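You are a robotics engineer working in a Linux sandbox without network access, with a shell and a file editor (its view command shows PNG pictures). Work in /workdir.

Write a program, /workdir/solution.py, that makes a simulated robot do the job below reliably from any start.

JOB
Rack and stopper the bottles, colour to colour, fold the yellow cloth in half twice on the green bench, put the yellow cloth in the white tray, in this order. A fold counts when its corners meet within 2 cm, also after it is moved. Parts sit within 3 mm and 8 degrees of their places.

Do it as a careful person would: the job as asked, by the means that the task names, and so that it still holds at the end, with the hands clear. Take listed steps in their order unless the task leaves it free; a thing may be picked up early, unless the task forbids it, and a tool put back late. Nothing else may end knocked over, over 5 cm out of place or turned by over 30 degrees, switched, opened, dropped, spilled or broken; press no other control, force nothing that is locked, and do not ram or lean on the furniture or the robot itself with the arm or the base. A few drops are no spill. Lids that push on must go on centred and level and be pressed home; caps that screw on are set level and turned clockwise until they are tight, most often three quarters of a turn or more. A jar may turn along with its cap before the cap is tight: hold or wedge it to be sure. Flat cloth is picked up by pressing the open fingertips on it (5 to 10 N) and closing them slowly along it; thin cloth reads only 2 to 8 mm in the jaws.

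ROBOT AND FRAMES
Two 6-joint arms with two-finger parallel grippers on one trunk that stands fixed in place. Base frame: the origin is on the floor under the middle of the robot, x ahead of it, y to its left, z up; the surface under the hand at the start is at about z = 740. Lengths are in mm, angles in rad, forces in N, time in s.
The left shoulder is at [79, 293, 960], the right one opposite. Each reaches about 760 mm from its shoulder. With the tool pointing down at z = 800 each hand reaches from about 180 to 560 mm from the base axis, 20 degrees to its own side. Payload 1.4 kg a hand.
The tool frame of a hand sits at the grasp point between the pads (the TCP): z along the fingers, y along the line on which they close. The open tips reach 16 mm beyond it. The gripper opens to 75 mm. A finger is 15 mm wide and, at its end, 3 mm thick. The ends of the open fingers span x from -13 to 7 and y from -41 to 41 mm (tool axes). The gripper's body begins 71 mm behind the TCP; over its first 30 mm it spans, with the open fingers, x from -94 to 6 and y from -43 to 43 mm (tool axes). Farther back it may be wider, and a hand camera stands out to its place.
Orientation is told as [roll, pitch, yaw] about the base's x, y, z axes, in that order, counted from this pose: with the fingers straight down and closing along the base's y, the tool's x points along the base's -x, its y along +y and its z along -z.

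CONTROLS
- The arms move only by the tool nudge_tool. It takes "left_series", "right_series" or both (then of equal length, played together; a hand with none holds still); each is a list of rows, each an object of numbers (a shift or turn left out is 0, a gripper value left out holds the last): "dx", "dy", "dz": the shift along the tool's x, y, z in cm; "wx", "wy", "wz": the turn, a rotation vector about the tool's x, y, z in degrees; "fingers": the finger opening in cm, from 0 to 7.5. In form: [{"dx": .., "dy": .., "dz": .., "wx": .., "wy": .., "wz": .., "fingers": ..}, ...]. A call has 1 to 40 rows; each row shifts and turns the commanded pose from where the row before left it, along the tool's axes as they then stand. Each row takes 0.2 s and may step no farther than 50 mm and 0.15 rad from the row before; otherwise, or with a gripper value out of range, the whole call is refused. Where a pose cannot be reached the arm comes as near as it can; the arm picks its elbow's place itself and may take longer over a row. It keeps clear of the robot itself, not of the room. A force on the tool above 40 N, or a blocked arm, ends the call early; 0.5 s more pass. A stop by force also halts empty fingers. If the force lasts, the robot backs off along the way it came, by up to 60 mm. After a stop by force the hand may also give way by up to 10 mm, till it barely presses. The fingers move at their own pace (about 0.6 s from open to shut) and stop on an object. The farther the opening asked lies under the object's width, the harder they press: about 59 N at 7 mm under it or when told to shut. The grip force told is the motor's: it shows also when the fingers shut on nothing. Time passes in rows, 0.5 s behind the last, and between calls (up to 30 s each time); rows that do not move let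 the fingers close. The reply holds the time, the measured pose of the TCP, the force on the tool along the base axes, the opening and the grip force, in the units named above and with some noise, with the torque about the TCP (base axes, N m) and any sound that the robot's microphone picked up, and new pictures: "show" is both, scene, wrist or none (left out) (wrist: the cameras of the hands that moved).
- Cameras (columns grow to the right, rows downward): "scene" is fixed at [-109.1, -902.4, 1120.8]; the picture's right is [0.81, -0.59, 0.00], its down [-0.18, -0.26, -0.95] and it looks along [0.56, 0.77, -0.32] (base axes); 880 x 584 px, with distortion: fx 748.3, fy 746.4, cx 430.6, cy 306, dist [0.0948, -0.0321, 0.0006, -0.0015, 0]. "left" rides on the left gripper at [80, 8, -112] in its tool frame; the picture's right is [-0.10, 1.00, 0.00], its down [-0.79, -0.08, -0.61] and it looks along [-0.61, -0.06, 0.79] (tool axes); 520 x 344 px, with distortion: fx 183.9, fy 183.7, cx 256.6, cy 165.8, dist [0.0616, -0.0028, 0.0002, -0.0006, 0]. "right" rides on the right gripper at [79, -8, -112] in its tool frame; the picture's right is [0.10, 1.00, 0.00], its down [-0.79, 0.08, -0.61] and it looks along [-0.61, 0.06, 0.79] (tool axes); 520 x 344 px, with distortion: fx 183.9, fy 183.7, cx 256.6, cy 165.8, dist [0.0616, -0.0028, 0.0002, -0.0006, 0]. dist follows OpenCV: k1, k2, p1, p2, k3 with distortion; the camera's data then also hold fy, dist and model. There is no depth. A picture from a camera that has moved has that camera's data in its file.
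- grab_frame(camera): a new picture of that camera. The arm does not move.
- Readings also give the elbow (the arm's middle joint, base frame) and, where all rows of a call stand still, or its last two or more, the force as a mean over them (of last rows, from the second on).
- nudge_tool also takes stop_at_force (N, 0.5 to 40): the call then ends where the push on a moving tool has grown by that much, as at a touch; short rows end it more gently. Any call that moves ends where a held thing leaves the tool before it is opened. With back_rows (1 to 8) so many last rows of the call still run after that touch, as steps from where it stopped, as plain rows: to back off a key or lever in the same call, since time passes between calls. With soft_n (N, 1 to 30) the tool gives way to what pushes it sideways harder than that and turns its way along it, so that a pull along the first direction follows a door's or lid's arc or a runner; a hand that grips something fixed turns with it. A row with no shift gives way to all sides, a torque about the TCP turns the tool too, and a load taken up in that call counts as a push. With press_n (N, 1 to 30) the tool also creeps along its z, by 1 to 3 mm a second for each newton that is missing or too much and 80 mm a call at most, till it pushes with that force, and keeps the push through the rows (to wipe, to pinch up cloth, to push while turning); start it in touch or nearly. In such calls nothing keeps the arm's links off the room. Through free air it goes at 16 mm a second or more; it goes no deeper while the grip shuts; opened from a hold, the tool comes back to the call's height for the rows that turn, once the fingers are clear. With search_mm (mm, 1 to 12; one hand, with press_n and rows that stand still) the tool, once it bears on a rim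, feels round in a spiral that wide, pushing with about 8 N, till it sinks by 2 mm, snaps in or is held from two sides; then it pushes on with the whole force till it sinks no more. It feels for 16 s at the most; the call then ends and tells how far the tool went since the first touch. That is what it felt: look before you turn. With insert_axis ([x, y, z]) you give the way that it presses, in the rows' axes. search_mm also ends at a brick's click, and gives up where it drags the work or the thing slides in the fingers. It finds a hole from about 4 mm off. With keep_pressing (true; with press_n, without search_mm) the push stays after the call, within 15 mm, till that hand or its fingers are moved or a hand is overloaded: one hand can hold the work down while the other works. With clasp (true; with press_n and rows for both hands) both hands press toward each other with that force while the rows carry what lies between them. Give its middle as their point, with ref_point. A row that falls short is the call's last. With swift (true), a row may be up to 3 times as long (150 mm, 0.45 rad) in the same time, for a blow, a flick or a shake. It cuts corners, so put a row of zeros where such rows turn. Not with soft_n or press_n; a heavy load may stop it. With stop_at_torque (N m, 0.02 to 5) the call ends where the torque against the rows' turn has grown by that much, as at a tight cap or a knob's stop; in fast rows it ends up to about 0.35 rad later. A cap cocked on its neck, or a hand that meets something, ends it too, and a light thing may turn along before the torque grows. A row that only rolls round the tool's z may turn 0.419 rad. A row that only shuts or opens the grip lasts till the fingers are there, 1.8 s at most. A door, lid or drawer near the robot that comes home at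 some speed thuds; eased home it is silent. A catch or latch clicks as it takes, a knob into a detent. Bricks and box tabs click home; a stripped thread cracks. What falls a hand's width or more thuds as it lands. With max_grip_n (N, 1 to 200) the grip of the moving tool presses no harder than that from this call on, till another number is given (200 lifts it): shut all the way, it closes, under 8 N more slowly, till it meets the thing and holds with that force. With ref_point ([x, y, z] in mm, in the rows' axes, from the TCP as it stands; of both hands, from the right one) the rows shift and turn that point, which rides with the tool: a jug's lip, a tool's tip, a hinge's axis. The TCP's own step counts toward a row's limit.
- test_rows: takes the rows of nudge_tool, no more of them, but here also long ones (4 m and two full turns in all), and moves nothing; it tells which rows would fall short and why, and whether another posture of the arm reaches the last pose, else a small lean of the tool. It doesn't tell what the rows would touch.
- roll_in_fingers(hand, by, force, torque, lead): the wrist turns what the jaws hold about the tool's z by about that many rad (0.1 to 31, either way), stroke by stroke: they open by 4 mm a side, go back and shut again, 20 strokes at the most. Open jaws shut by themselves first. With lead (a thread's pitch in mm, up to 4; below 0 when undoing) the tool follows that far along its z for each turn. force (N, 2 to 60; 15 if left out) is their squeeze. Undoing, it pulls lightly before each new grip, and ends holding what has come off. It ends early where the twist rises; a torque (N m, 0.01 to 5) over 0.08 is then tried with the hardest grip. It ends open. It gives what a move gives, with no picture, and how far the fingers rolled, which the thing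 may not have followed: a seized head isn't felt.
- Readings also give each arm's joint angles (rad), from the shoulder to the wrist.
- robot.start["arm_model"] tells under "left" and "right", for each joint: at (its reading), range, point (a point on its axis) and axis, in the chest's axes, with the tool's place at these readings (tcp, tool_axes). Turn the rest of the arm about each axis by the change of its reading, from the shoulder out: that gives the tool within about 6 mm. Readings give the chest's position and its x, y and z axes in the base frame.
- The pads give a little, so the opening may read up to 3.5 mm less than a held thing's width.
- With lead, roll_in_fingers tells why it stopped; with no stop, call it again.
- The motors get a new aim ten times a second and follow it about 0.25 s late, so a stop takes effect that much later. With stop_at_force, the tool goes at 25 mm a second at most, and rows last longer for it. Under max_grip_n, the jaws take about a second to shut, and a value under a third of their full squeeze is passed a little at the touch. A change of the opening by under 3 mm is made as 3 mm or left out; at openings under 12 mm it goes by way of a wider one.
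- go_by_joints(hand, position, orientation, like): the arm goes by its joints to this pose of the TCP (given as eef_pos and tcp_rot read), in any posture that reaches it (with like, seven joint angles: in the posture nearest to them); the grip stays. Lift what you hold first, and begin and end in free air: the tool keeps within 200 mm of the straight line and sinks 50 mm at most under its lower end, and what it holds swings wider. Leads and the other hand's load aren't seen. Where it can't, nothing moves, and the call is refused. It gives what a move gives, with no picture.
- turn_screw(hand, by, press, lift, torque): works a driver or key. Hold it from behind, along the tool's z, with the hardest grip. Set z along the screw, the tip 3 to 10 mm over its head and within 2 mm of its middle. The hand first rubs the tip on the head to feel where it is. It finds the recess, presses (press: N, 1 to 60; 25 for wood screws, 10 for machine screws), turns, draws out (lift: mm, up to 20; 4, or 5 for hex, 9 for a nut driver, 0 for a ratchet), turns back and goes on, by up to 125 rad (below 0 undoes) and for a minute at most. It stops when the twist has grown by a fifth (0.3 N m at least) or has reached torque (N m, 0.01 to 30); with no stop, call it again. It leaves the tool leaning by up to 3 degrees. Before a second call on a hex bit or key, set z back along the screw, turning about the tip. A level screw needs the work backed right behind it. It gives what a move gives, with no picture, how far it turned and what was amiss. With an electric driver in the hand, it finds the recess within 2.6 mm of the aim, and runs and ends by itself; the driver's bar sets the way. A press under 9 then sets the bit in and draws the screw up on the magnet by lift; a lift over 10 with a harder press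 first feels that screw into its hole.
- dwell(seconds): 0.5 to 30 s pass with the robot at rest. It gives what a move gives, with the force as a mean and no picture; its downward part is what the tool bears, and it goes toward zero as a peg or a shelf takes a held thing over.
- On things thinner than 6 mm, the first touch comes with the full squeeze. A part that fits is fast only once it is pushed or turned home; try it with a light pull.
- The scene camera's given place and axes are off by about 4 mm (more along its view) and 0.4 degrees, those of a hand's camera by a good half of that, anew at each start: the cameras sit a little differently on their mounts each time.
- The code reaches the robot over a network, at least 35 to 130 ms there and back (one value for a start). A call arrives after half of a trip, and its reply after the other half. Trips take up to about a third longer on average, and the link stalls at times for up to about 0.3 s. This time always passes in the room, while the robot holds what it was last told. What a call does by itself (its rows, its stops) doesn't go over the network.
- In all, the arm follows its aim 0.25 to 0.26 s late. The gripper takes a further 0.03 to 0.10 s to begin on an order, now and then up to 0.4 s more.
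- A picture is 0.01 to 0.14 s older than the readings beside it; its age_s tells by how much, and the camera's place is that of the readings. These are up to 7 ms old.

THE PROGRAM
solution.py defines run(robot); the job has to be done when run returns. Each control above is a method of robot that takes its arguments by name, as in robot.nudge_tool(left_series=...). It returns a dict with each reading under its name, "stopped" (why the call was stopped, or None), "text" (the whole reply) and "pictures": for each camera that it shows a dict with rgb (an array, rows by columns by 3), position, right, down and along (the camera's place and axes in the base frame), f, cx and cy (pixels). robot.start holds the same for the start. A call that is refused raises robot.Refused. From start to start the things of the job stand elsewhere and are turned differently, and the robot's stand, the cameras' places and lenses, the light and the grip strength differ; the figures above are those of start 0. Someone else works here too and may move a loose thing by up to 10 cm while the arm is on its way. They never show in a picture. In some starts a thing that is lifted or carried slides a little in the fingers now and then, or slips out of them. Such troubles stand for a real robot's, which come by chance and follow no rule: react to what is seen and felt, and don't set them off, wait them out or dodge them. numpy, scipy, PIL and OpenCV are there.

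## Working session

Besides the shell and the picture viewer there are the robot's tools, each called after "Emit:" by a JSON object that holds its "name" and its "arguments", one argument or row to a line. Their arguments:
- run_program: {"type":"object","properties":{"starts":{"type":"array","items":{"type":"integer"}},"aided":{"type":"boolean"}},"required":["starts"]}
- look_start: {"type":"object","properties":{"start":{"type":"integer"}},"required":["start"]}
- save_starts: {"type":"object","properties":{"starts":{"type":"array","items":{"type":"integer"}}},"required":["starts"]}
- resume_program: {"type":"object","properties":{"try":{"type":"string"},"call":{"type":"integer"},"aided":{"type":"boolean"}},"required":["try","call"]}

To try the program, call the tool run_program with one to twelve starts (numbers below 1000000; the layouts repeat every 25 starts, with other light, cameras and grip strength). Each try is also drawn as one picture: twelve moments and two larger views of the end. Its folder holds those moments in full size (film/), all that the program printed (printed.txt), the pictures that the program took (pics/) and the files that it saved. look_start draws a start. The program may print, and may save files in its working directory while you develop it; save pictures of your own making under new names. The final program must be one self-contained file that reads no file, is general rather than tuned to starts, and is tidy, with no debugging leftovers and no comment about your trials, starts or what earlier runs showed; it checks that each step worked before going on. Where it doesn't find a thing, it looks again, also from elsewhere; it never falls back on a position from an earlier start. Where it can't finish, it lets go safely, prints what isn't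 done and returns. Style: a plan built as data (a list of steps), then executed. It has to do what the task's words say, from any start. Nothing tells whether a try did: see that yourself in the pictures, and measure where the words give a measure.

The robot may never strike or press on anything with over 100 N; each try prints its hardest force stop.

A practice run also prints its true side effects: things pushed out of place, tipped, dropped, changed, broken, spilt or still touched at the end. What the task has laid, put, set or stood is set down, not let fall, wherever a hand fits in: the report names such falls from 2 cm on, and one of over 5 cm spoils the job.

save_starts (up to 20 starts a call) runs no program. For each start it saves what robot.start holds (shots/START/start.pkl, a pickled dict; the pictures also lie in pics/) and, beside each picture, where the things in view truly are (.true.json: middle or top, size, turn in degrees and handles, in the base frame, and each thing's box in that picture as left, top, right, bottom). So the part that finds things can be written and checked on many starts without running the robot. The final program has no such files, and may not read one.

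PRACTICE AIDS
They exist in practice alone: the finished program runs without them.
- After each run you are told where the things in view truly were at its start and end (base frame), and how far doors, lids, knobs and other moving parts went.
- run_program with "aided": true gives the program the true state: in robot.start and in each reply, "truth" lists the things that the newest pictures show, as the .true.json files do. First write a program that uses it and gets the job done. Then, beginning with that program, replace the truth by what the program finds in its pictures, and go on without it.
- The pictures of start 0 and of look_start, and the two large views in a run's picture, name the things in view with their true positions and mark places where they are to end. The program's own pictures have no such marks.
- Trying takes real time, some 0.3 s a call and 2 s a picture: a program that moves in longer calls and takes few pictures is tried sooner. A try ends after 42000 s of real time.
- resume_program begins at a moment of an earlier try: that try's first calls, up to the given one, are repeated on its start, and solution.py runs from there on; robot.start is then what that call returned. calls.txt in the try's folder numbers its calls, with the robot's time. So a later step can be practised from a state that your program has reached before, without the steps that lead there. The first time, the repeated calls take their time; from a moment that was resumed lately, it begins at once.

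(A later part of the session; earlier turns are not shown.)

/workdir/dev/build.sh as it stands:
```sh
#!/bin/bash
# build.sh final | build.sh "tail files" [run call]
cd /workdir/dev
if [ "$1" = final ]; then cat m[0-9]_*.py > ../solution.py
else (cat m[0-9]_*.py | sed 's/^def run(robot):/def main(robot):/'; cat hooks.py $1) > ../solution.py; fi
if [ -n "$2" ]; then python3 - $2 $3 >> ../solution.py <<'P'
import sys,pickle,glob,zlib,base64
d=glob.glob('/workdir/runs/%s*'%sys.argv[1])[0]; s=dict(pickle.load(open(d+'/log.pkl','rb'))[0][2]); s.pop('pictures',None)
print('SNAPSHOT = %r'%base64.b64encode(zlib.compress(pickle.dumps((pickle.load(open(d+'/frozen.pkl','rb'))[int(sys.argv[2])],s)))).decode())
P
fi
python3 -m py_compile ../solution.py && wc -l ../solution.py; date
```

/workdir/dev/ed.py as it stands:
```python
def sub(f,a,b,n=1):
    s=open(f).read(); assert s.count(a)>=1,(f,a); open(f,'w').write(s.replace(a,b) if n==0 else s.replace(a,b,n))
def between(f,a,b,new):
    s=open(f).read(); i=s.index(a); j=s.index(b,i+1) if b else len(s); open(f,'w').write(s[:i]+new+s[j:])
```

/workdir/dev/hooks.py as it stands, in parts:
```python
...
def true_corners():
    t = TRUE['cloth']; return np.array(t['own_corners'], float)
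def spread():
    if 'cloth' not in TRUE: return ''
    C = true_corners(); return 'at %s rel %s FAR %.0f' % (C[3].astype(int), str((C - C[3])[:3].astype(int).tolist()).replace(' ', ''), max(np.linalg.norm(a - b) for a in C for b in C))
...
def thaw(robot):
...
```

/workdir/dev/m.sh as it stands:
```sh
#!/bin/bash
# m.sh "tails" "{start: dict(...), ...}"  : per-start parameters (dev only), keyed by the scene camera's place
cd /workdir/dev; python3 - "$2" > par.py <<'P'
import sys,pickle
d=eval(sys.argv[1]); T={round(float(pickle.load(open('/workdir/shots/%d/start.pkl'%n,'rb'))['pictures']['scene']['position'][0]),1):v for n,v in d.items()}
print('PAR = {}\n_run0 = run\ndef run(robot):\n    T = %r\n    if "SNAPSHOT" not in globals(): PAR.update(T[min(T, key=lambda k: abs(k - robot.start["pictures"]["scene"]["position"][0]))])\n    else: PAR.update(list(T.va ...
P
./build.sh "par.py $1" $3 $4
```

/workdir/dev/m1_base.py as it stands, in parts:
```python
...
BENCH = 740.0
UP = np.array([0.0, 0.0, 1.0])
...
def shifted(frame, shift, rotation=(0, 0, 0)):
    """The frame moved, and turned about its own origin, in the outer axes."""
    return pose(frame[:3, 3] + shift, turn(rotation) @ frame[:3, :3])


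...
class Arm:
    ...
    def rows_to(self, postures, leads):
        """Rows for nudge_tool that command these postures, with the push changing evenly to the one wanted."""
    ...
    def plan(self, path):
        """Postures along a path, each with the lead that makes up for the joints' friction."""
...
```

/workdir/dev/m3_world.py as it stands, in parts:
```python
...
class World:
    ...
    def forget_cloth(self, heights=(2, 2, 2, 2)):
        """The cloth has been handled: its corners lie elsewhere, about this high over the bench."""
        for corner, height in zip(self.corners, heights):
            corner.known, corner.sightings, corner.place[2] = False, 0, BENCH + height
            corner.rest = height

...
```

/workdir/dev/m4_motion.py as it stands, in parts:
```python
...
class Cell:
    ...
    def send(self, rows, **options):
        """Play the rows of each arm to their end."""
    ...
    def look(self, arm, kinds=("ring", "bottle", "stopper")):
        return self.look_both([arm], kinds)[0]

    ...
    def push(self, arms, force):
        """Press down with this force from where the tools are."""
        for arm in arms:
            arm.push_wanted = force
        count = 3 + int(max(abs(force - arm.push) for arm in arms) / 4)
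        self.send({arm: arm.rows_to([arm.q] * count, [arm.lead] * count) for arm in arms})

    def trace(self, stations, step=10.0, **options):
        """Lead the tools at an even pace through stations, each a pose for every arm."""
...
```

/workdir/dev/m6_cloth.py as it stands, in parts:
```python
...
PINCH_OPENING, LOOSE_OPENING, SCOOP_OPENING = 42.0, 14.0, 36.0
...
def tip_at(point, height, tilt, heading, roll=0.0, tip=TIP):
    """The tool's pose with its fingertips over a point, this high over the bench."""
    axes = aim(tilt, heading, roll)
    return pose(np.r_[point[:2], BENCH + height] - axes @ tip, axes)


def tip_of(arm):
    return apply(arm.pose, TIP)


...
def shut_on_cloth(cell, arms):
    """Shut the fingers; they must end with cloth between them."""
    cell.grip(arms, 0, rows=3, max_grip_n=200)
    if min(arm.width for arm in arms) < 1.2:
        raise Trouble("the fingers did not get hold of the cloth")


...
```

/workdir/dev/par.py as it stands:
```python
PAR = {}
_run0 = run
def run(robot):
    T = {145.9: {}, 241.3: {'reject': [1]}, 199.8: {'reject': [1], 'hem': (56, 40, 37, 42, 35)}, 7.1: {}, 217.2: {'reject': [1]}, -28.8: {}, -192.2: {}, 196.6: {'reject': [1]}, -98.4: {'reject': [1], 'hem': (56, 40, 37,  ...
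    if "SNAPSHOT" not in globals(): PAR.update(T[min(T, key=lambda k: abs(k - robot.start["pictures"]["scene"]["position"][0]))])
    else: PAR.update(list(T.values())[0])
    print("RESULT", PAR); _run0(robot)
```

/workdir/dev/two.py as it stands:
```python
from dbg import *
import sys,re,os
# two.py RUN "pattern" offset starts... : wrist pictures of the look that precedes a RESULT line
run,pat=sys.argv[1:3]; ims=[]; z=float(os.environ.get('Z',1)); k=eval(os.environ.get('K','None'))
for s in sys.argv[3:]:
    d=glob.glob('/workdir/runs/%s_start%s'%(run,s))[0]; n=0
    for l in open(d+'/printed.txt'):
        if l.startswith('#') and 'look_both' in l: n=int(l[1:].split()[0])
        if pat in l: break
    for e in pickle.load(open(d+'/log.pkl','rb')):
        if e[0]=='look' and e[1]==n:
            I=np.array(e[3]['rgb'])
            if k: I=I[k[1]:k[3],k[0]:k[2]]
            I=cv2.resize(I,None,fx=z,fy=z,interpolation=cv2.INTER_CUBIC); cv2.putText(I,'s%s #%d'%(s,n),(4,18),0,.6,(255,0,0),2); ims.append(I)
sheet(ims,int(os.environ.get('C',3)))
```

```bash
cd /workdir/dev
cat > t_p.py <<'P'
import glob,re,pickle,sys,numpy as np
TIP=np.array([5,0,16.])
rows=[]
for r in sys.argv[1:]:
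  for d in sorted(glob.glob('/workdir/runs/%s*'%r), key=lambda d:int(d.split('start')[1])):
    L=open(d+'/printed.txt').read().split('\n'); n=None; half=False; C=None; out=None
    for l in L:
        if l.startswith('RESULT half'): half=True
        if l.startswith('   CLOTH'): C=np.array(eval(re.search(r'\[\[.*?\]\]',l)[0]),float)
        if half and l.startswith('#') and ' push<press_on' in l: n=int(l[1:].split()[0]); C0=C
        if half and (l.startswith('RESULT pinch 2') or l.startswith('RESULT loose')): out=l; C1=C; break
    if not out: continue
    F=pickle.load(open(d+'/frozen.pkl','rb')) if 0 else None
    e=[e for e in pickle.load(open(d+'/log.pkl','rb')) if e[0]=='send' and e[1]==n][0]
    P=e[3]['right'][0]; tip=P[:3,:3]@TIP+P[:3,3]
    t='\n'.join(L); q=re.search(r'RESULT quarter.*rel (\S+) FAR (\d+)',t); w=re.search(r'RESULT pinch 2 .*\]\] (\S+)',t)
    top=C0[1:3].mean(0)-tip; bot=C0[[0,3]].mean(0)-tip; D=C1-C0
    retry=len(re.findall('RESULT loose',t))>1 or len(re.findall('RESULT pinch 2',t))>1
    rows.append((top[0],'%s top %4.1f,%4.1f bot %4.1f,%4.1f hd %4.1f tilt %2.0f F%2.0f %s sw R%2.0f,%2.0f L%2.0f,%2.0f w%s Q%s'%(d[-11:].split('/')[-1].replace('_start','/').ljust(7),top[0],top[1],bot[0],bot[1],np.degrees(np.arctan2(P[0,1],P[1,1])),np.degrees(np.arccos(-P[2,2])),e[2]['right_contact_force'][2],'l' if 'loose' in out else 'p',D[1,0],D[0,0],D[2,0],D[3,0],w and w[1],(q[2]+' '+re.sub(r',-?\d+\]',']',q[1])[1:-1] if q and not retry else '-'))))
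for _,s in sorted(rows): print(s)
P
python3 t_p.py 033 036 037 039 040 041 042
```

```text
033/8   top 21.0, 1.3 bot 18.0, 4.3 hd  0.4 tilt 10 F11 p sw R12,11 L19,16 w2.4 Q29 [19,13],[25,0],[25,15]
033/2   top 23.7, 2.4 bot 18.7, 2.4 hd -0.7 tilt 10 F10 p sw R16,17 L17,16 w3.6 Q22 [5,-9],[10,-20],[3,-3]
033/5   top 24.5, 1.6 bot 19.0, 4.6 hd -0.0 tilt 10 F10 p sw R14,13 L16,16 w2.4 Q33 [14,-6],[8,-13],[24,-23]
041/10  top 34.6,-1.8 bot 30.6,-0.8 hd  2.5 tilt 11 F 9 p sw R 8, 8 L15,10 w2.9 Q-
037/10  top 35.8,-1.1 bot 32.8,-0.6 hd  1.1 tilt 10 F10 p sw R10, 9 L 8, 7 w6.1 Q16 [-11,3],[-5,-8],[4,-3]
042/10  top 35.9,-3.4 bot 30.9,-1.4 hd  2.1 tilt 10 F10 l sw R 8, 8 L 8, 8 w3.2 Q-
040/10  top 36.7,-0.5 bot 32.7, 0.5 hd  1.9 tilt 10 F 8 p sw R 9, 8 L 9, 9 w3.2 Q-
039/8   top 37.3,-0.8 bot 34.3, 0.2 hd  0.7 tilt 10 F 9 p sw R 8, 8 L10, 9 w3.1 Q11 [-7,0],[-4,-6],[2,3]
040/12  top 37.6,-0.3 bot 32.6, 2.2 hd  0.3 tilt 10 F10 p sw R 7, 7 L 8, 8 w2.2 Q-
040/9   top 38.3,-0.4 bot 34.8, 0.6 hd -0.6 tilt 11 F11 p sw R 8, 8 L12,11 w4.8 Q-
037/8   top 38.3, 1.3 bot 34.3, 0.3 hd -0.3 tilt 10 F10 p sw R11,11 L10, 9 w3.4 Q24 [-2,2],[9,-19],[2,2]
037/12  top 38.6, 1.3 bot 34.6, 2.3 hd -0.2 tilt 10 F10 p sw R 7, 7 L11,10 w3.1 Q10 [-6,-1],[-1,-7],[2,2]
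033/1   top 39.2, 0.2 bot 36.2, 2.2 hd -0.6 tilt 10 F 9 p sw R 6, 4 L 7, 8 w3.3 Q13 [-6,-1],[-5,-12],[2,-1]
033/4   top 39.3, 0.5 bot 35.3, 1.0 hd  0.3 tilt 10 F10 p sw R 8, 8 L11,10 w5.6 Q10 [-6,-2],[-4,-5],[2,2]
039/11  top 39.3,-1.0 bot 35.8, 0.5 hd -0.1 tilt 10 F10 p sw R 7, 7 L11,11 w4.8 Q10 [-5,-3],[-3,-8],[5,-2]
037/14  top 39.4, 2.4 bot 34.9, 2.9 hd  0.0 tilt 10 F11 p sw R 7, 7 L 9, 9 w3.0 Q13 [-5,-1],[0,-10],[4,2]
042/13  top 39.5, 0.9 bot 34.0, 2.4 hd  0.9 tilt 10 F10 l sw R 7, 7 L 6, 6 w4.1 Q-
041/4   top 39.7, 1.0 bot 36.2, 3.5 hd  0.3 tilt 10 F10 p sw R 6, 6 L 8, 7 w2.8 Q-
040/4   top 39.9, 0.3 bot 36.9, 2.3 hd  0.6 tilt 10 F11 p sw R 6, 5 L 8, 7 w2.2 Q-
039/10  top 40.0,-0.5 bot 36.0, 0.5 hd  1.9 tilt 10 F10 p sw R 9, 8 L 9, 9 w3.7 Q19 [-7,2],[4,-13],[3,1]
042/14  top 40.3, 3.4 bot 34.3, 4.4 hd -0.6 tilt 10 F10 l sw R 8, 8 L 8, 8 w3.0 Q9 [-5,-1],[1,-4],[3,-1]
040/8   top 40.3, 0.9 bot 36.8, 1.9 hd -0.1 tilt 10 F10 p sw R 7, 7 L 8, 9 w3.1 Q-
037/6   top 40.4, 2.7 bot 35.4, 4.2 hd -0.2 tilt 10 F 8 p sw R 7, 7 L10,10 w3.2 Q11 [-7,0],[-1,-8],[1,2]
037/4   top 40.6, 1.6 bot 37.6, 3.6 hd -0.1 tilt 10 F10 p sw R 5, 4 L 7, 6 w2.2 Q85 [51,-5],[71,-29],[83,-18]
041/3   top 40.8, 1.5 bot 36.3, 0.5 hd -0.6 tilt 10 F 9 p sw R11,10 L11,10 w4.8 Q-
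033/7   top 40.9, 1.5 bot 35.4, 1.0 hd -1.3 tilt 10 F10 p sw R11,11 L16,16 w3.8 Q14 [-8,0],[-1,-6],[6,-1]
042/12  top 40.9, 0.9 bot 31.4, 3.4 hd  0.6 tilt 10 F10 l sw R 9, 9 L17,17 w4.0 Q-
042/3   top 40.9, 1.7 bot 37.9, 3.2 hd -0.1 tilt 10 F11 l sw R 5, 5 L 7, 6 w4.1 Q10 [-6,-1],[-4,-4],[4,-1]
039/3   top 41.0, 0.3 bot 35.0, 0.3 hd -0.4 tilt 10 F10 p sw R11,12 L13,14 w4.4 Q11 [-7,0],[-2,-5],[4,1]
040/5   top 41.0, 1.5 bot 37.0, 1.5 hd -0.0 tilt 10 F 9 p sw R 9, 9 L10,10 w4.8 Q-
041/9   top 41.0, 1.6 bot 37.0, 2.6 hd -0.1 tilt 10 F11 p sw R 7, 8 L10,10 w4.4 Q-
042/9   top 41.0, 1.2 bot 38.0, 2.7 hd  0.2 tilt 10 F 9 l sw R 6, 6 L 8, 8 w3.2 Q13 [-12,1],[-6,-3],[1,2]
040/3   top 41.0, 1.6 bot 37.0, 1.6 hd  0.5 tilt 10 F11 p sw R 7, 7 L 9,10 w4.4 Q-
039/5   top 41.0, 1.9 bot 38.5, 3.9 hd -0.5 tilt 10 F10 p sw R 8, 7 L10,10 w4.2 Q15 [3,-3],[7,-13],[3,1]
042/6   top 41.3, 1.0 bot 36.3, 2.5 hd -0.6 tilt 10 F10 l sw R 7, 7 L 8, 8 w4.3 Q12 [-9,1],[-6,-1],[3,-1]
042/7   top 41.4, 2.4 bot 36.4, 4.4 hd -0.4 tilt 10 F 9 l sw R 5, 5 L 6, 7 w5.8 Q-
040/11  top 41.6, 0.0 bot 38.1, 1.0 hd  0.2 tilt 10 F10 p sw R 7, 7 L10,10 w3.6 Q-
039/6   top 41.8, 2.6 bot 35.8, 3.1 hd -0.9 tilt 10 F 9 p sw R10,10 L11,12 w3.2 Q13 [-6,-3],[1,-11],[2,1]
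039/0   top 41.8, 1.7 bot 36.8, 2.7 hd -0.1 tilt 10 F 9 p sw R 8, 8 L 9, 9 w3.1 Q10 [-7,-3],[-3,-7],[2,0]
039/9   top 41.9, 0.8 bot 37.4, 1.8 hd  0.2 tilt 10 F10 p sw R 8, 8 L10,11 w4.4 Q12 [-8,1],[-4,-3],[4,-1]
042/8   top 42.2, 2.4 bot 39.7, 3.9 hd  0.8 tilt 10 F 9 l sw R 2, 2 L 1, 1 w5.0 Q-
040/7   top 42.2, 0.2 bot 38.2, 1.7 hd -0.6 tilt 10 F11 p sw R 7, 7 L11,11 w5.0 Q-
040/6   top 42.2, 1.4 bot 37.2, 2.4 hd -1.1 tilt 10 F 9 p sw R 9, 9 L10,10 w3.2 Q-
039/1   top 42.3, 0.7 bot 37.8, 1.7 hd -0.5 tilt 10 F11 p sw R 7, 8 L11,10 w4.6 Q15 [-10,4],[-6,-2],[4,-1]
041/7   top 42.3, 2.4 bot 38.3, 4.9 hd -0.6 tilt 10 F 9 p sw R 1, 1 L 1, 1 w2.7 Q-
042/4   top 42.4, 0.3 bot 38.9, 1.8 hd -0.1 tilt 10 F10 l sw R 4, 4 L 5, 5 w2.8 Q-
041/5   top 42.6, 2.9 bot 39.1, 3.4 hd -0.6 tilt 10 F10 p sw R10,10 L10,10 w4.2 Q-
041/6   top 42.7, 2.2 bot 37.7, 3.2 hd -1.1 tilt 10 F10 p sw R 8, 7 L10,11 w3.2 Q-
041/12  top 43.0, 2.0 bot 40.0, 3.5 hd -0.9 tilt 10 F10 p sw R 7, 7 L10, 9 w3.1 Q-
039/2   top 43.3, 1.4 bot 38.3, 2.4 hd -0.9 tilt 10 F10 p sw R 6, 7 L10,11 w3.4 Q13 [-10,1],[-5,-3],[3,0]
039/4   top 43.5, 1.9 bot 39.0, 2.4 hd -0.5 tilt 10 F10 p sw R 8, 7 L 9, 9 w3.4 Q12 [-9,1],[-5,-3],[3,1]
039/7   top 45.3, 6.0 bot 40.3, 7.0 hd -1.2 tilt 10 F10 p sw R13,12 L21,21 w3.8 Q28 [1,-2],[-9,-26],[3,-6]
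036/13  top 46.1, 3.4 bot 41.6, 3.9 hd  0.2 tilt  9 F10 p sw R 8, 8 L 9, 9 w3.5 Q9 [-6,-1],[-3,-6],[3,0]
036/34  top 48.2, 1.6 bot 44.2, 3.1 hd  0.2 tilt 10 F10 p sw R 7, 6 L 8, 8 w3.1 Q10 [-5,-1],[-1,-7],[3,1]
036/9   top 48.7, 4.6 bot 45.7, 5.6 hd -0.4 tilt 10 F10 p sw R 0,-1 L 1, 1 w2.9 Q31 [6,-16],[15,-27],[25,-11]
036/35  top 49.8, 3.5 bot 44.8, 4.5 hd -1.2 tilt 10 F10 p sw R 5, 6 L 6, 6 w3.2 Q16 [-11,-1],[-6,-5],[5,0]
036/7   top 50.2, 2.5 bot 45.2, 2.0 hd -2.2 tilt 10 F 9 p sw R 9, 9 L11,11 w2.9 Q15 [-11,4],[0,-6],[3,0]
036/10  top 50.9, 3.0 bot 47.4, 5.0 hd -1.6 tilt 10 F10 p sw R-2,-2 L-1, 0 w2.9 Q27 [8,-9],[17,-21],[17,-5]
037/13  top 55.5, 0.5 bot 50.5, 1.5 hd  0.8 tilt 10 F10 p sw R 3, 3 L 7, 6 w2.9 Q11 [-3,-2],[-1,-9],[2,1]
037/5   top 55.8, 1.5 bot 52.8, 4.0 hd  0.0 tilt 10 F10 p sw R-8,-8 L-9,-10 w2.7 Q27 [3,-5],[14,-15],[25,-10]
037/9   top 56.1,-0.5 bot 51.6, 1.5 hd  0.3 tilt 10 F10 p sw R 4, 3 L 5, 5 w3.2 Q10 [-3,-5],[1,-10],[5,-4]
037/3   top 56.2, 0.5 bot 51.7, 0.5 hd  0.4 tilt 10 F10 p sw R 6, 6 L 7, 7 w3.1 Q9 [-5,-3],[-1,-8],[4,-1]
033/6   top 56.9, 2.5 bot 51.9, 2.5 hd -0.2 tilt 10 F10 p sw R 3, 4 L 4, 3 w5.8 Q19 [-10,3],[-4,-9],[7,-5]
042/11  top 57.3,-1.7 bot 54.3, 0.3 hd  0.6 tilt 10 F 9 l sw R-1,-1 L 1, 1 w4.4 Q-
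037/11  top 57.3,-1.0 bot 53.8, 0.5 hd -0.0 tilt 10 F10 p sw R-9,-8 L-8,-9 w2.8 Q26 [13,-6],[19,-17],[19,-9]
042/5   top 57.5, 3.3 bot 54.5, 5.3 hd -1.1 tilt 10 F10 l sw R-6,-6 L-7,-7 w3.2 Q-
033/0   top 57.5, 0.8 bot 53.5, 1.8 hd -0.5 tilt 10 F10 p sw R 5, 4 L 3, 4 w2.7 Q8 [-3,-1],[0,-5],[4,1]
037/7   top 57.5, 2.0 bot 52.5, 3.0 hd -0.4 tilt 10 F 9 p sw R-7,-6 L-9,-9 w2.9 Q32 [11,-7],[19,-16],[31,-9]
033/3   top 58.2, 1.5 bot 54.2, 2.0 hd -0.5 tilt 10 F10 p sw R-1, 1 L 2, 3 w3.1 Q9 [-5,-1],[0,-5],[1,3]
```

```bash
cd /workdir/dev && python3 - <<'P'
from ed import *
sub('t_p.py',"    rows.append((top[0],","    off=-D[1:3,1].mean(); offb=-D[[0,3],1].mean()\n    if top[0]<30: continue\n    rows.append((off+100*(top[0]>47),")
sub('t_p.py',"'%s top %4.1f,%4.1f bot %4.1f,%4.1f hd %4.1f tilt %2.0f F%2.0f %s sw","'%s x %2.0f,%2.0f off %4.1f,%4.1f lay %3.1f %s sw")
sub('t_p.py',"top[0],top[1],bot[0],bot[1],np.degrees(np.arctan2(P[0,1],P[1,1])),np.degrees(np.arccos(-P[2,2])),e[2]['right_contact_force'][2],","top[0],bot[0],off,offb,bot[1]-top[1],")
sub('t_p.py',"R%2.0f,%2.0f L%2.0f,%2.0f w%s Q%s","%2.0f,%2.0f g%2.0f,%2.0f w%s Q%s")
sub('t_p.py',"D[1,0],D[0,0],D[2,0],D[3,0],","D[1,0],D[2,0],(D[1,1]-D[2,1])/2,(D[0,1]-D[3,1])/2,")
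sub('t_p.py',"""(q[2]+' '+re.sub(r',-?\\d+\\]',']',q[1])[1:-1] if""","(q[2] if")
P
python3 t_p.py 033 036 037 039 040 041 042
```

```text
039/8   x 37,34 off -1.5,-1.0 lay 1.0 p sw  8,10 g22,21 w3.1 Q11
042/3   x 41,38 off -1.5,-1.0 lay 1.5 l sw  5, 7 g18,17 w4.1 Q10
042/7   x 41,36 off -1.5,-1.0 lay 2.0 l sw  5, 6 g18,17 w5.8 Q-
037/8   x 38,34 off -1.0,-1.0 lay -1.0 p sw 11,10 g22,21 w3.4 Q24
042/6   x 41,36 off -1.0,-0.0 lay 1.5 l sw  7, 8 g18,17 w4.3 Q12
042/8   x 42,40 off -1.0,-0.5 lay 1.5 l sw  2, 1 g16,16 w5.0 Q-
037/10  x 36,33 off -0.5,-0.0 lay 0.5 p sw 10, 8 g20,19 w6.1 Q16
039/0   x 42,37 off -0.5,-0.0 lay 1.0 p sw  8, 9 g22,21 w3.1 Q10
040/12  x 38,33 off -0.5,-1.0 lay 2.5 p sw  7, 8 g22,20 w2.2 Q-
040/6   x 42,37 off -0.5,-0.0 lay 1.0 p sw  9,10 g24,21 w3.2 Q-
041/7   x 42,38 off -0.5, 0.5 lay 2.5 p sw  1, 1 g20,18 w2.7 Q-
042/14  x 40,34 off -0.5,-0.5 lay 1.0 l sw  8, 8 g18,18 w3.0 Q9
037/14  x 39,35 off -0.0, 0.5 lay 0.5 p sw  7, 9 g22,20 w3.0 Q13
037/6   x 40,35 off -0.0, 1.0 lay 1.5 p sw  7,10 g22,20 w3.2 Q11
039/6   x 42,36 off -0.0, 0.5 lay 0.5 p sw 10,11 g23,22 w3.2 Q13
039/7   x 45,40 off -0.0, 2.5 lay 1.0 p sw 13,21 g27,22 w3.8 Q28
041/6   x 43,38 off -0.0,-0.0 lay 1.0 p sw  8,10 g22,21 w3.2 Q-
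042/10  x 36,31 off -0.0, 0.5 lay 2.0 l sw  8, 8 g18,18 w3.2 Q-
042/13  x 40,34 off -0.0, 0.5 lay 1.5 l sw  7, 6 g18,18 w4.1 Q-
033/1   x 39,36 off  0.5, 1.5 lay 2.0 p sw  6, 7 g22,20 w3.3 Q13
036/13  x 46,42 off  0.5, 1.5 lay 0.5 p sw  8, 9 g24,22 w3.5 Q9
037/12  x 39,35 off  0.5, 1.0 lay 1.0 p sw  7,11 g22,21 w3.1 Q10
037/4   x 41,38 off  0.5,-1.0 lay 2.0 p sw  5, 7 g24,20 w2.2 Q85
039/10  x 40,36 off  0.5, 1.5 lay 1.0 p sw  9, 9 g22,20 w3.7 Q19
039/3   x 41,35 off  0.5, 0.5 lay 0.0 p sw 11,13 g24,22 w4.4 Q11
039/4   x 44,39 off  0.5, 1.0 lay 0.5 p sw  8, 9 g22,21 w3.4 Q12
039/5   x 41,39 off  0.5, 1.0 lay 2.0 p sw  8,10 g22,21 w4.2 Q15
039/9   x 42,37 off  0.5, 1.0 lay 1.0 p sw  8,10 g22,21 w4.4 Q12
040/4   x 40,37 off  0.5, 1.0 lay 2.0 p sw  6, 8 g22,20 w2.2 Q-
040/8   x 40,37 off  0.5, 1.0 lay 1.0 p sw  7, 8 g22,21 w3.1 Q-
040/9   x 38,35 off  0.5, 0.5 lay 1.0 p sw  8,12 g22,20 w4.8 Q-
041/3   x 41,36 off  0.5,-0.5 lay -1.0 p sw 11,11 g22,20 w4.8 Q-
041/4   x 40,36 off  0.5, 1.0 lay 2.5 p sw  6, 8 g22,20 w2.8 Q-
041/5   x 43,39 off  0.5,-0.0 lay 0.5 p sw 10,10 g22,22 w4.2 Q-
042/4   x 42,39 off  0.5, 1.0 lay 1.5 l sw  4, 5 g18,17 w2.8 Q-
042/9   x 41,38 off  0.5, 1.0 lay 1.5 l sw  6, 8 g18,17 w3.2 Q13
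039/1   x 42,38 off  1.0, 1.5 lay 1.0 p sw  7,11 g22,20 w4.6 Q15
040/10  x 37,33 off  1.0, 2.0 lay 1.0 p sw  9, 9 g22,20 w3.2 Q-
040/5   x 41,37 off  1.0, 0.5 lay 0.0 p sw  9,10 g23,22 w4.8 Q-
041/12  x 43,40 off  1.0, 1.0 lay 1.5 p sw  7,10 g23,21 w3.1 Q-
033/4   x 39,35 off  1.5, 1.5 lay 0.5 p sw  8,11 g22,20 w5.6 Q10
039/2   x 43,38 off  1.5, 1.5 lay 1.0 p sw  6,10 g22,22 w3.4 Q13
040/7   x 42,38 off  1.5, 2.0 lay 1.5 p sw  7,11 g22,22 w5.0 Q-
041/9   x 41,37 off  1.5, 2.5 lay 1.0 p sw  7,10 g22,20 w4.4 Q-
040/3   x 41,37 off  2.0, 1.5 lay 0.0 p sw  7, 9 g22,20 w4.4 Q-
042/12  x 41,31 off  2.0, 2.0 lay 2.5 l sw  9,17 g20,18 w4.0 Q-
033/7   x 41,35 off  2.5, 2.5 lay -0.5 p sw 11,16 g24,22 w3.8 Q14
041/10  x 35,31 off  2.5, 0.5 lay 1.0 p sw  8,15 g24,20 w2.9 Q-
039/11  x 39,36 off  3.0, 3.5 lay 1.5 p sw  7,11 g23,20 w4.8 Q10
040/11  x 42,38 off  4.5, 4.5 lay 1.0 p sw  7,10 g22,20 w3.6 Q-
036/35  x 50,45 off -2.5,-1.5 lay 1.0 p sw  5, 6 g22,20 w3.2 Q16
036/7   x 50,45 off -2.5,-2.5 lay -0.5 p sw  9,11 g24,22 w2.9 Q15
037/5   x 56,53 off -2.0,-1.5 lay 2.5 p sw -8,-9 g16,14 w2.7 Q27
033/0   x 57,53 off -1.0,-0.5 lay 1.0 p sw  5, 3 g21,20 w2.7 Q8
033/6   x 57,52 off -0.0,-0.0 lay 0.0 p sw  3, 4 g19,19 w5.8 Q19
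036/34  x 48,44 off -0.0, 1.0 lay 1.5 p sw  7, 8 g21,20 w3.1 Q10
037/9   x 56,52 off -0.0, 0.5 lay 2.0 p sw  4, 5 g22,20 w3.2 Q10
042/5   x 57,54 off -0.0,-0.0 lay 2.0 l sw -6,-7 g12,12 w3.2 Q-
037/7   x 58,53 off  0.5,-0.5 lay 1.0 p sw -7,-9 g16,16 w2.9 Q32
042/11  x 57,54 off  0.5, 1.0 lay 2.0 l sw -1, 1 g16,17 w4.4 Q-
033/3   x 58,54 off  1.5, 1.5 lay 0.5 p sw -1, 2 g20,18 w3.1 Q9
037/3   x 56,52 off  1.5, 1.0 lay 0.0 p sw  6, 7 g22,21 w3.1 Q9
036/10  x 51,47 off  2.0, 3.0 lay 2.0 p sw -2,-1 g18,16 w2.9 Q27
036/9   x 49,46 off  2.0, 2.5 lay 1.0 p sw  0, 1 g19,18 w2.9 Q31
037/13  x 56,51 off  2.5, 3.0 lay 1.0 p sw  3, 7 g20,20 w2.9 Q11
037/11  x 57,54 off  4.0, 2.0 lay 1.5 p sw -9,-8 g18,16 w2.8 Q26
```

```bash
cd /workdir/dev && K="(60,20,460,300)" Z=1.1 C=3 python3 two.py 042 "RESULT half" 8 12 5 3 6 14 && cp ../pics/a.png ../pics/b.png && K="(60,20,460,300)" Z=1.1 C=3 python3 two.py 042 "RESULT loose" 8 12 5 3 6 14
```

```text
(no output)
```

View /workdir/pics/b.png

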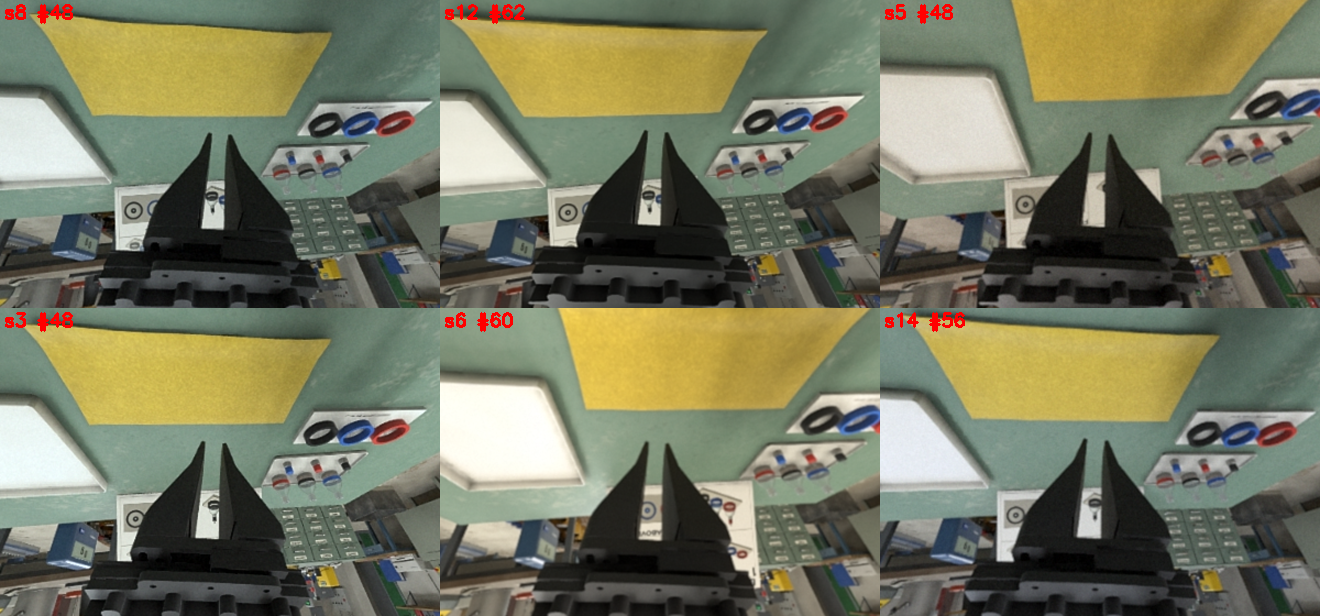

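View /workdir/pics/a.png

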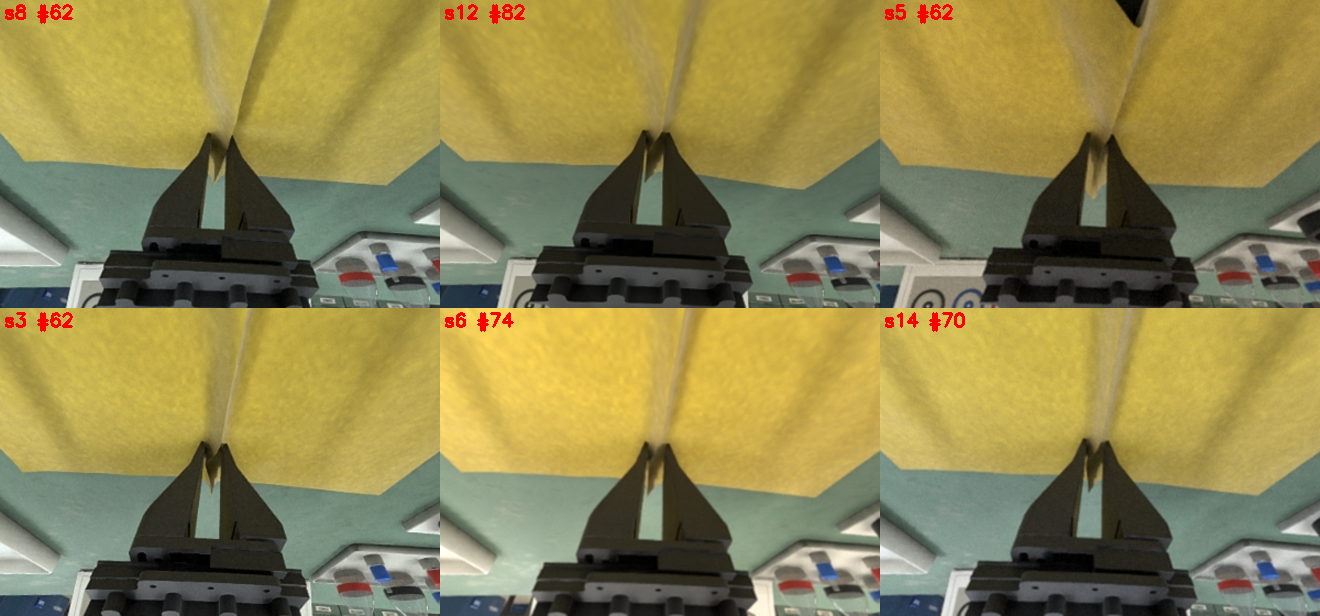

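```bash
cd /workdir && for d in 037_start7 037_start11 036_start9; do echo == $d; sed -n '/RESULT pinch 2/,/RESULT quarter/p' runs/$d/printed.txt | grep -v seen | cut -c1-120 | head -14; done; echo; grep "RESULT way\|RESULT laid" runs/042_start12/printed.txt runs/042_start6/printed.txt -h | cut -c1-150
```

```text
== 037_start7
RESULT pinch 2 [[-7.6, 17.6], [-9.9, -18.0]] 2.9 10
#70 135s push<fold_across:1569<attempt:1677 R[372.4  41.3 760.5] t10 w2.9 F[-0. -0.  2.] 
#71 144s trace<fold_across:1570<attempt:1677 R[370.1  55.6 896.7] t31 w2.9 F[ 3.  4. -0.] 
   CLOTH [[401, 121, 741], [412, 104, 741], [415, 117, 741], [386, 133, 741]] 
#72 150s trace<fold_across:1570<attempt:1677 R[ 372.1 -104.3  767.9] t31 w2.9 F[-0.  1.  2.] 
   CLOTH [[402, 59, 742], [410, 50, 741], [423, 58, 741], [391, 67, 742]] 
RESULT laid at [391  67 742] rel [[11,-8,0],[19,-17,-1],[32,-9,-1]] FAR 33
#73 151s grip<fold_across:1572<attempt:1677 R[ 370.2 -105.4  767.2] t32 w23.8 F[-0. -0. -0.] 
   CLOTH [[402, 60, 742], [410, 51, 741], [422, 58, 741], [391, 67, 742]] 
#74 154s move<rise:1014<fold_across:1575 R[ 369.8 -106.9  865.1] t32 w23.8 F[ 1. -0. -1.] 
#75 155s move<rise:1014<find_cloth:1374 R[ 371.2 -106.4  911.3] t32 w23.8 F[ 3.  1. -2.] 
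#76 157s move<find_cloth:1380<check_quartered:1426 R[ 313.4 -102.6  931.1] t22 w11.8 F[ 1. -3. -1.] 
#77 158s look_both<look:982<find_cloth:1381 R[ 312.4 -103.2  931. ] t22 w11.8 F[ 1.  0. -0.] 
#78 160s move<find_cloth:1380<check_quartered:1426 R[266.  -24.2 926.2] t22 w11.8 F[ 1. -2. -0.] 
== 037_start11
RESULT pinch 2 [[-10.3, 17.3], [-9.1, -20.1]] 2.8 10
#68 130s push<fold_across:1569<attempt:1677 R[374.  -57.8 760.5] t10 w2.8 F[ 0. -2.  4.] 
#69 138s trace<fold_across:1570<attempt:1677 R[373.3 -41.  895.2] t31 w2.8 F[ 2.  3. -0.] 
   CLOTH [[410, 18, 741], [417, 4, 741], [421, 18, 741], [395, 24, 741]] 
#70 144s trace<fold_across:1570<attempt:1677 R[ 374.1 -200.1  766.6] t32 w2.8 F[2. 0. 1.] 
   CLOTH [[407, -34, 743], [413, -45, 741], [414, -36, 743], [394, -28, 742]] 
RESULT laid at [394 -28 742] rel [[13,-6,1],[19,-17,-1],[20,-8,1]] FAR 26
#71 145s grip<fold_across:1572<attempt:1677 R[ 373.6 -200.4  765.9] t32 w24.0 F[0. 0. 2.] 
   CLOTH [[407, -34, 743], [413, -45, 741], [412, -37, 743], [394, -28, 742]] 
#72 148s move<rise:1014<fold_across:1575 R[ 374.7 -200.8  864.9] t32 w24.0 F[ 3. -0. -2.] 
   CLOTH [[407, -34, 743], [413, -45, 741], [413, -37, 743], [394, -28, 742]] 
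#73 150s move<rise:1014<find_cloth:1374 R[ 374.3 -201.3  909. ] t32 w24.0 F[-1.  1. -3.] 
#74 152s move<find_cloth:1380<check_quartered:1426 R[ 316.8 -168.8  932.4] t21 w12.0 F[-0. -1. -2.] 
#75 153s look_both<look:982<find_cloth:1381 R[ 316.7 -168.7  932.5] t21 w12.0 F[ 1.  0. -0.] 
== 036_start9
RESULT pinch 2 [[-1.0, 18.2], [0.0, -21.3]] 2.9 10
#317 516s push<fold_across:1558<carry_out:1667 R[387.1 -13.3 759.9] t10 w2.8 F[-1. -2.  3.] 
#318 525s trace<fold_across:1559<carry_out:1667 R[387.3   2.3 893.7] t31 w2.8 F[5. 2. 1.] 
   CLOTH [[431, 52, 741], [440, 40, 741], [445, 52, 744], [424, 72, 741]] 
#319 530s trace<fold_across:1559<carry_out:1667 R[ 384.8 -155.6  767.7] t32 w2.8 F[-1.  0.  2.] 
   CLOTH [[428, -5, 742], [436, -16, 741], [447, 0, 741], [421, 11, 741]] 
RESULT laid at [421  11 741] rel [[7,-16,1],[15,-27,0],[26,-11,0]] FAR 31
#320 532s grip<fold_across:1561<carry_out:1667 R[ 384.  -156.2  765.7] t32 w23.6 F[-2. -0.  1.] 
   CLOTH [[427, -5, 742], [436, -16, 741], [446, 0, 741], [421, 12, 741]] 
#321 535s move<fold_across:1564<carry_out:1667 R[ 385.2 -157.5  866.1] t32 w23.6 F[-1.  1. -3.] 
   CLOTH [[427, -5, 742], [436, -16, 741], [446, 0, 741], [421, 11, 741]] 
#322 536s move<rise:1010<find_cloth:1368 R[ 383.  -157.4  909.2] t32 w23.6 F[-1.  0. -3.] 
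#323 538s move<find_cloth:1374<check_quartered:1418 R[ 326.  -139.2  929. ] t21 w11.7 F[ 2. -0. -2.] 
#324 539s look_both<look:978<find_cloth:1375 R[ 326.  -139.1  928.9] t21 w11.7 F[ 3.  0. -2.] 

RESULT way [393. -63. 771.] [[41, -146, 1], [52, -144, 3], [63, 138, 1], [53, 142, 1]] 3.7
RESULT way [391. -43. 861.] [[70, -56, 1], [78, -50, 3], [81, 56, 3], [74, 63, 1]] 3.7
RESULT way [392.   6. 924.] [[48, 25, 31], [56, 20, 37], [88, 18, 56], [78, 6, 45]] 3.5
RESULT way [391.  70. 918.] [[51, 23, 25], [58, 18, 30], [78, 24, 44], [74, 12, 37]] 3.5
RESULT way [392.  68. 899.] [[52, 9, 5], [56, 5, 9], [75, 13, 26], [67, 3, 17]] 3.5
RESULT way [ 394. -102.  867.] [[72, 67, 1], [68, 37, 1], [80, 56, 5], [74, 65, 2]] 3.5
RESULT way [ 392. -197.  754.] [[83, 139, 1], [82, 99, 1], [94, 126, 2], [86, 136, 2]] 3.5
RESULT laid at [478 -61 742] rel [[-3,3,-1],[-4,-37,-1],[8,-10,0]] FAR 40
RESULT way [387.  -6. 772.] [[46, -144, 1], [52, -144, 4], [51, 143, 2], [48, 144, 1]] 4.0
RESULT way [385.  12. 862.] [[69, -59, 1], [74, -59, 2], [80, 60, 2], [77, 61, 1]] 4.0
RESULT way [384.  60. 926.] [[71, 5, 40], [72, -4, 39], [77, 22, 47], [73, 5, 42]] 4.0
RESULT way [383. 124. 913.] [[69, 9, 25], [71, 1, 24], [79, 14, 35], [70, 10, 26]] 4.0
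RESULT way [387. 123. 903.] [[61, -3, 12], [64, -10, 12], [67, 0, 23], [61, 1, 13]] 4.0
RESULT way [388. -47. 869.] [[73, 48, 1], [76, 45, 1], [81, 40, 6], [80, 44, 3]] 4.0
RESULT way [ 385. -142.  751.] [[76, 136, 2], [79, 134, 1], [88, 134, 3], [85, 134, 2]] 4.0
RESULT laid at [470  -8 742] rel [[-9,2,0],[-6,0,-1],[3,0,1]] FAR 12
```

```bash
cd /workdir/dev && for d in 042_start8 042_start12 042_start5 041_start7 040_start4 040_start12 037_start7 037_start11; do echo $d $(sed -n '/RESULT half/,/RESULT \(loose\|pinch 2\)/p' ../runs/$d/printed.txt | grep " push<press_on" | tail -1 | cut -c1-40); done
cat > g1.py <<'P'
def gather2(cell, arm, draw, count):
    cell.world.forget_cloth([corner.place[2] - BENCH for corner in cell.world.corners])
    start = arm.pose
    postures, leads = arm.plan([shifted(start, [-draw * k / count, 0, 0]) for k in range(1, count + 1)])
    rows, arm.lead = arm.rows_to(postures, leads), leads[-1]
    for row, width in zip(rows, np.linspace(PINCH_OPENING, LOOSE_OPENING, count + 1)[1:]): row["fingers"] = width / 10
    cell.send({arm: rows}); cell.look(arm, ["corner"])
def crel(arm): return str((true_corners() - tip_of(arm))[:, :2].round().astype(int).tolist()).replace(' ', '')
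def main(robot):
    cell = thaw(robot); world, arm = cell.world, cell.right
    print('RESULT pressed', tip_of(arm), crel(arm))
    gather2(cell, arm, PAR['draw'], PAR.get('count', 6)); print('RESULT loose', tip_of(arm), crel(arm), arm.width)
    shut_on_cloth(cell, [arm]); cell.look(arm, ["corner"]); print('RESULT shut', tip_of(arm), crel(arm), arm.width)
    cell.push([arm], 0); point = tip_of(arm)[:2]; tilt = PAR.get('tilt', 10)
    for station in [tip_at(point, 30, 10, 0), tip_at(point + [0, 20], 120, tilt, 0, 10)] + [tip_at(point + [0, y], h, tilt, 0, r) for y, h, r in ((70, 185, 30), (135, 180, 40), (130, 160, 45), (-40, 126, 45), (-135, 12, 32))]:
        cell.trace([{arm: station}], step=9)
        print("RESULT way", tip_of(arm).round(), (true_corners() - tip_of(arm) * [1, 1, 0] - UP * BENCH).round().astype(int).tolist(), arm.width)
    print('RESULT laid', spread())
P
cat > g.sh <<'E'
#!/bin/bash
for d in $(ls -d /workdir/runs/* | tail -${1:-1}); do echo $d; grep "RESULT\|TROUBLE\|Error" $d/printed.txt | awk '/RESULT way/{n++; if(n!=5&&n!=6) next} {print}' | cut -c8-140; done
E
chmod +x g.sh; ./m.sh g1.py "{8: dict(draw=10)}" 042_start8 60
```

```text
042_start8 #60 112s push<press_on:1471<pinch_both_l
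042_start12 #80 139s push<press_on:1471<pinch_both_l
042_start5 #60 113s push<press_on:1471<pinch_both_l
041_start7 #62 112s push<press_on:1470<pinch_both_l
040_start4 #67 121s push<press_on:1470<pinch_both_l
040_start12 #67 128s push<press_on:1470<pinch_both_l
037_start7 #67 125s push<press_on:1470<fold_across:
037_start11 #65 121s push<press_on:1470<fold_across:
1881 ../solution.py
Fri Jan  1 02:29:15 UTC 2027
```

Emit:
{"name": "resume_program", "arguments": {
  "try": "042_start8",
  "call": 60,
  "aided": true
}}

```text
start 8: the program ran to its end; ended at 138 s after 12 calls; force stops 0; side effects: bottle cloth is still touched; picture: runs/043_start8/film.png
truly, at the start (base frame, mm): bottle rack middle [440.0, 210.0, 753.0], turned -90.0 degrees; red density bottle middle [632.0, 119.0, 783.0], turned -90.0 degrees; red stopper middle [562.0, 191.0, 765.0], turned -90.0 degrees; blue density bottle middle [631.0, 263.0, 783.0], turned -90.0 degrees; blue stopper middle [562.0, 119.0, 765.0], turned -90.0 degrees; black density bottle middle [632.0, 191.0, 783.0], turned -90.0 degrees; black stopper middle [561.0, 263.0, 765.0], turned -90.0 degrees; yellow cloth middle [514.0, -110.0, 741.0], its own corners [[367.0, -276.0, 741.0], [664.0, -279.0, 742.0], [662.0, 60.0, 741.0], [364.0, 56.0, 746.0]], 100% lying open; green bench top [520.0, -110.0, 740.0], turned -90.0 degrees; cloth tray top [510.0, -440.0, 744.0], turned -90.0 degrees
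truly, at the end (base frame, mm): bottle rack middle [440.0, 210.0, 753.0], turned -90.0 degrees; red density bottle middle [632.0, 119.0, 783.0], turned -90.0 degrees; red stopper middle [562.0, 191.0, 765.0], turned -90.0 degrees; blue density bottle middle [631.0, 263.0, 783.0], turned -90.0 degrees; blue stopper middle [562.0, 119.0, 765.0], turned -90.0 degrees; black density bottle middle [632.0, 191.0, 783.0], turned -90.0 degrees; black stopper middle [561.0, 263.0, 765.0], turned -90.0 degrees; yellow cloth middle [364.0, -177.0, 749.0], its own corners [[419.0, -92.0, 741.0], [422.0, -105.0, 741.0], [445.0, -102.0, 741.0], [423.0, -90.0, 742.0]], 25% lying open; green bench top [520.0, -110.0, 740.0], turned -90.0 degrees; cloth tray top [510.0, -440.0, 744.0], turned -90.0 degrees; white tray middle [510.0, -440.0, 752.0], turned -90.0 degrees; density bottle leaflet middle [800.0, -125.0, 873.0], turned -88.0 degrees
```

```bash
cd /workdir/dev && ./m.sh g1.py "{8: dict(draw=0)}" 042_start8 60
```

```text
1881 ../solution.py
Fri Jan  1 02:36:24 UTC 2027
```

Emit:
{"name": "resume_program", "arguments": {
  "try": "042_start8",
  "call": 60,
  "aided": true
}}

```text
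start 8: the program ran to its end; ended at 143 s after 12 calls; force stops 0; side effects: bottle cloth is still touched; picture: runs/044_start8/film.png
truly, at the start (base frame, mm): bottle rack middle [440.0, 210.0, 753.0], turned -90.0 degrees; red density bottle middle [632.0, 119.0, 783.0], turned -90.0 degrees; red stopper middle [562.0, 191.0, 765.0], turned -90.0 degrees; blue density bottle middle [631.0, 263.0, 783.0], turned -90.0 degrees; blue stopper middle [562.0, 119.0, 765.0], turned -90.0 degrees; black density bottle middle [632.0, 191.0, 783.0], turned -90.0 degrees; black stopper middle [561.0, 263.0, 765.0], turned -90.0 degrees; yellow cloth middle [514.0, -110.0, 741.0], its own corners [[367.0, -276.0, 741.0], [664.0, -279.0, 742.0], [662.0, 60.0, 741.0], [364.0, 56.0, 746.0]], 100% lying open; green bench top [520.0, -110.0, 740.0], turned -90.0 degrees; cloth tray top [510.0, -440.0, 744.0], turned -90.0 degrees
truly, at the end (base frame, mm): bottle rack middle [440.0, 210.0, 753.0], turned -90.0 degrees; red density bottle middle [632.0, 119.0, 783.0], turned -90.0 degrees; red stopper middle [562.0, 191.0, 765.0], turned -90.0 degrees; blue density bottle middle [631.0, 263.0, 783.0], turned -90.0 degrees; blue stopper middle [562.0, 119.0, 765.0], turned -90.0 degrees; black density bottle middle [632.0, 191.0, 783.0], turned -90.0 degrees; black stopper middle [561.0, 263.0, 765.0], turned -90.0 degrees; yellow cloth middle [367.0, -175.0, 746.0], its own corners [[423.0, -92.0, 742.0], [439.0, -106.0, 741.0], [451.0, -103.0, 741.0], [433.0, -90.0, 742.0]], 27% lying open; green bench top [520.0, -110.0, 740.0], turned -90.0 degrees; cloth tray top [510.0, -440.0, 744.0], turned -90.0 degrees; white tray middle [510.0, -440.0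, 752.0], turned -90.0 degrees; density bottle leaflet middle [800.0, -125.0, 873.0], turned -88.0 degrees
```

```bash
cd /workdir/dev && ./m.sh g1.py "{5: dict(draw=12)}" 042_start5 60
```

```text
1881 ../solution.py
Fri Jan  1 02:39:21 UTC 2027
```

Emit:
{"name": "resume_program", "arguments": {
  "try": "042_start5",
  "call": 60,
  "aided": true
}}

```text
start 5: the program ran to its end; ended at 142 s after 12 calls; force stops 0; side effects: bottle cloth is still touched; picture: runs/045_start5/film.png
truly, at the start (base frame, mm): bottle rack middle [440.0, 360.0, 753.0], turned -90.0 degrees; red density bottle middle [620.0, 288.0, 783.0], turned -90.0 degrees; red stopper middle [550.0, 360.0, 765.0], turned -90.0 degrees; blue density bottle middle [620.0, 432.0, 783.0], turned -90.0 degrees; blue stopper middle [550.0, 288.0, 765.0], turned -90.0 degrees; black density bottle middle [620.0, 360.0, 783.0], turned -90.0 degrees; black stopper middle [550.0, 432.0, 765.0], turned -90.0 degrees; yellow cloth middle [514.0, 40.0, 741.0], its own corners [[367.0, -126.0, 741.0], [664.0, -129.0, 742.0], [662.0, 210.0, 741.0], [364.0, 206.0, 746.0]], 100% lying open; green bench top [520.0, 40.0, 740.0], turned -90.0 degrees; cloth tray top [510.0, -290.0, 744.0], turned -90.0 degrees; white tray middle [510.0, -290.0, 752.0], turned -90.0 degrees
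truly, at the end (base frame, mm): bottle rack middle [440.0, 360.0, 753.0], turned -90.0 degrees; red density bottle middle [620.0, 288.0, 783.0], turned -90.0 degrees; red stopper middle [550.0, 360.0, 765.0], turned -90.0 degrees; blue density bottle middle [620.0, 432.0, 783.0], turned -90.0 degrees; blue stopper middle [550.0, 288.0, 765.0], turned -90.0 degrees; black density bottle middle [620.0, 360.0, 783.0], turned -90.0 degrees; black stopper middle [550.0, 432.0, 765.0], turned -90.0 degrees; yellow cloth middle [356.0, -19.0, 747.0], its own corners [[410.0, 71.0, 741.0], [422.0, 55.0, 741.0], [432.0, 59.0, 744.0], [421.0, 70.0, 741.0]], 26% lying open; green bench top [520.0, 40.0, 740.0], turned -90.0 degrees; cloth tray top [510.0, -290.0, 744.0], turned -90.0 degrees; white tray middle [510.0, -290.0, 752.0], turned -90.0 degrees; density bottle leaflet middle [784.0, -31.0, 873.0], turned -89.0 degrees; bottle tray middle [590.0, 360.0, 748.0], turned -90.0 degrees
```

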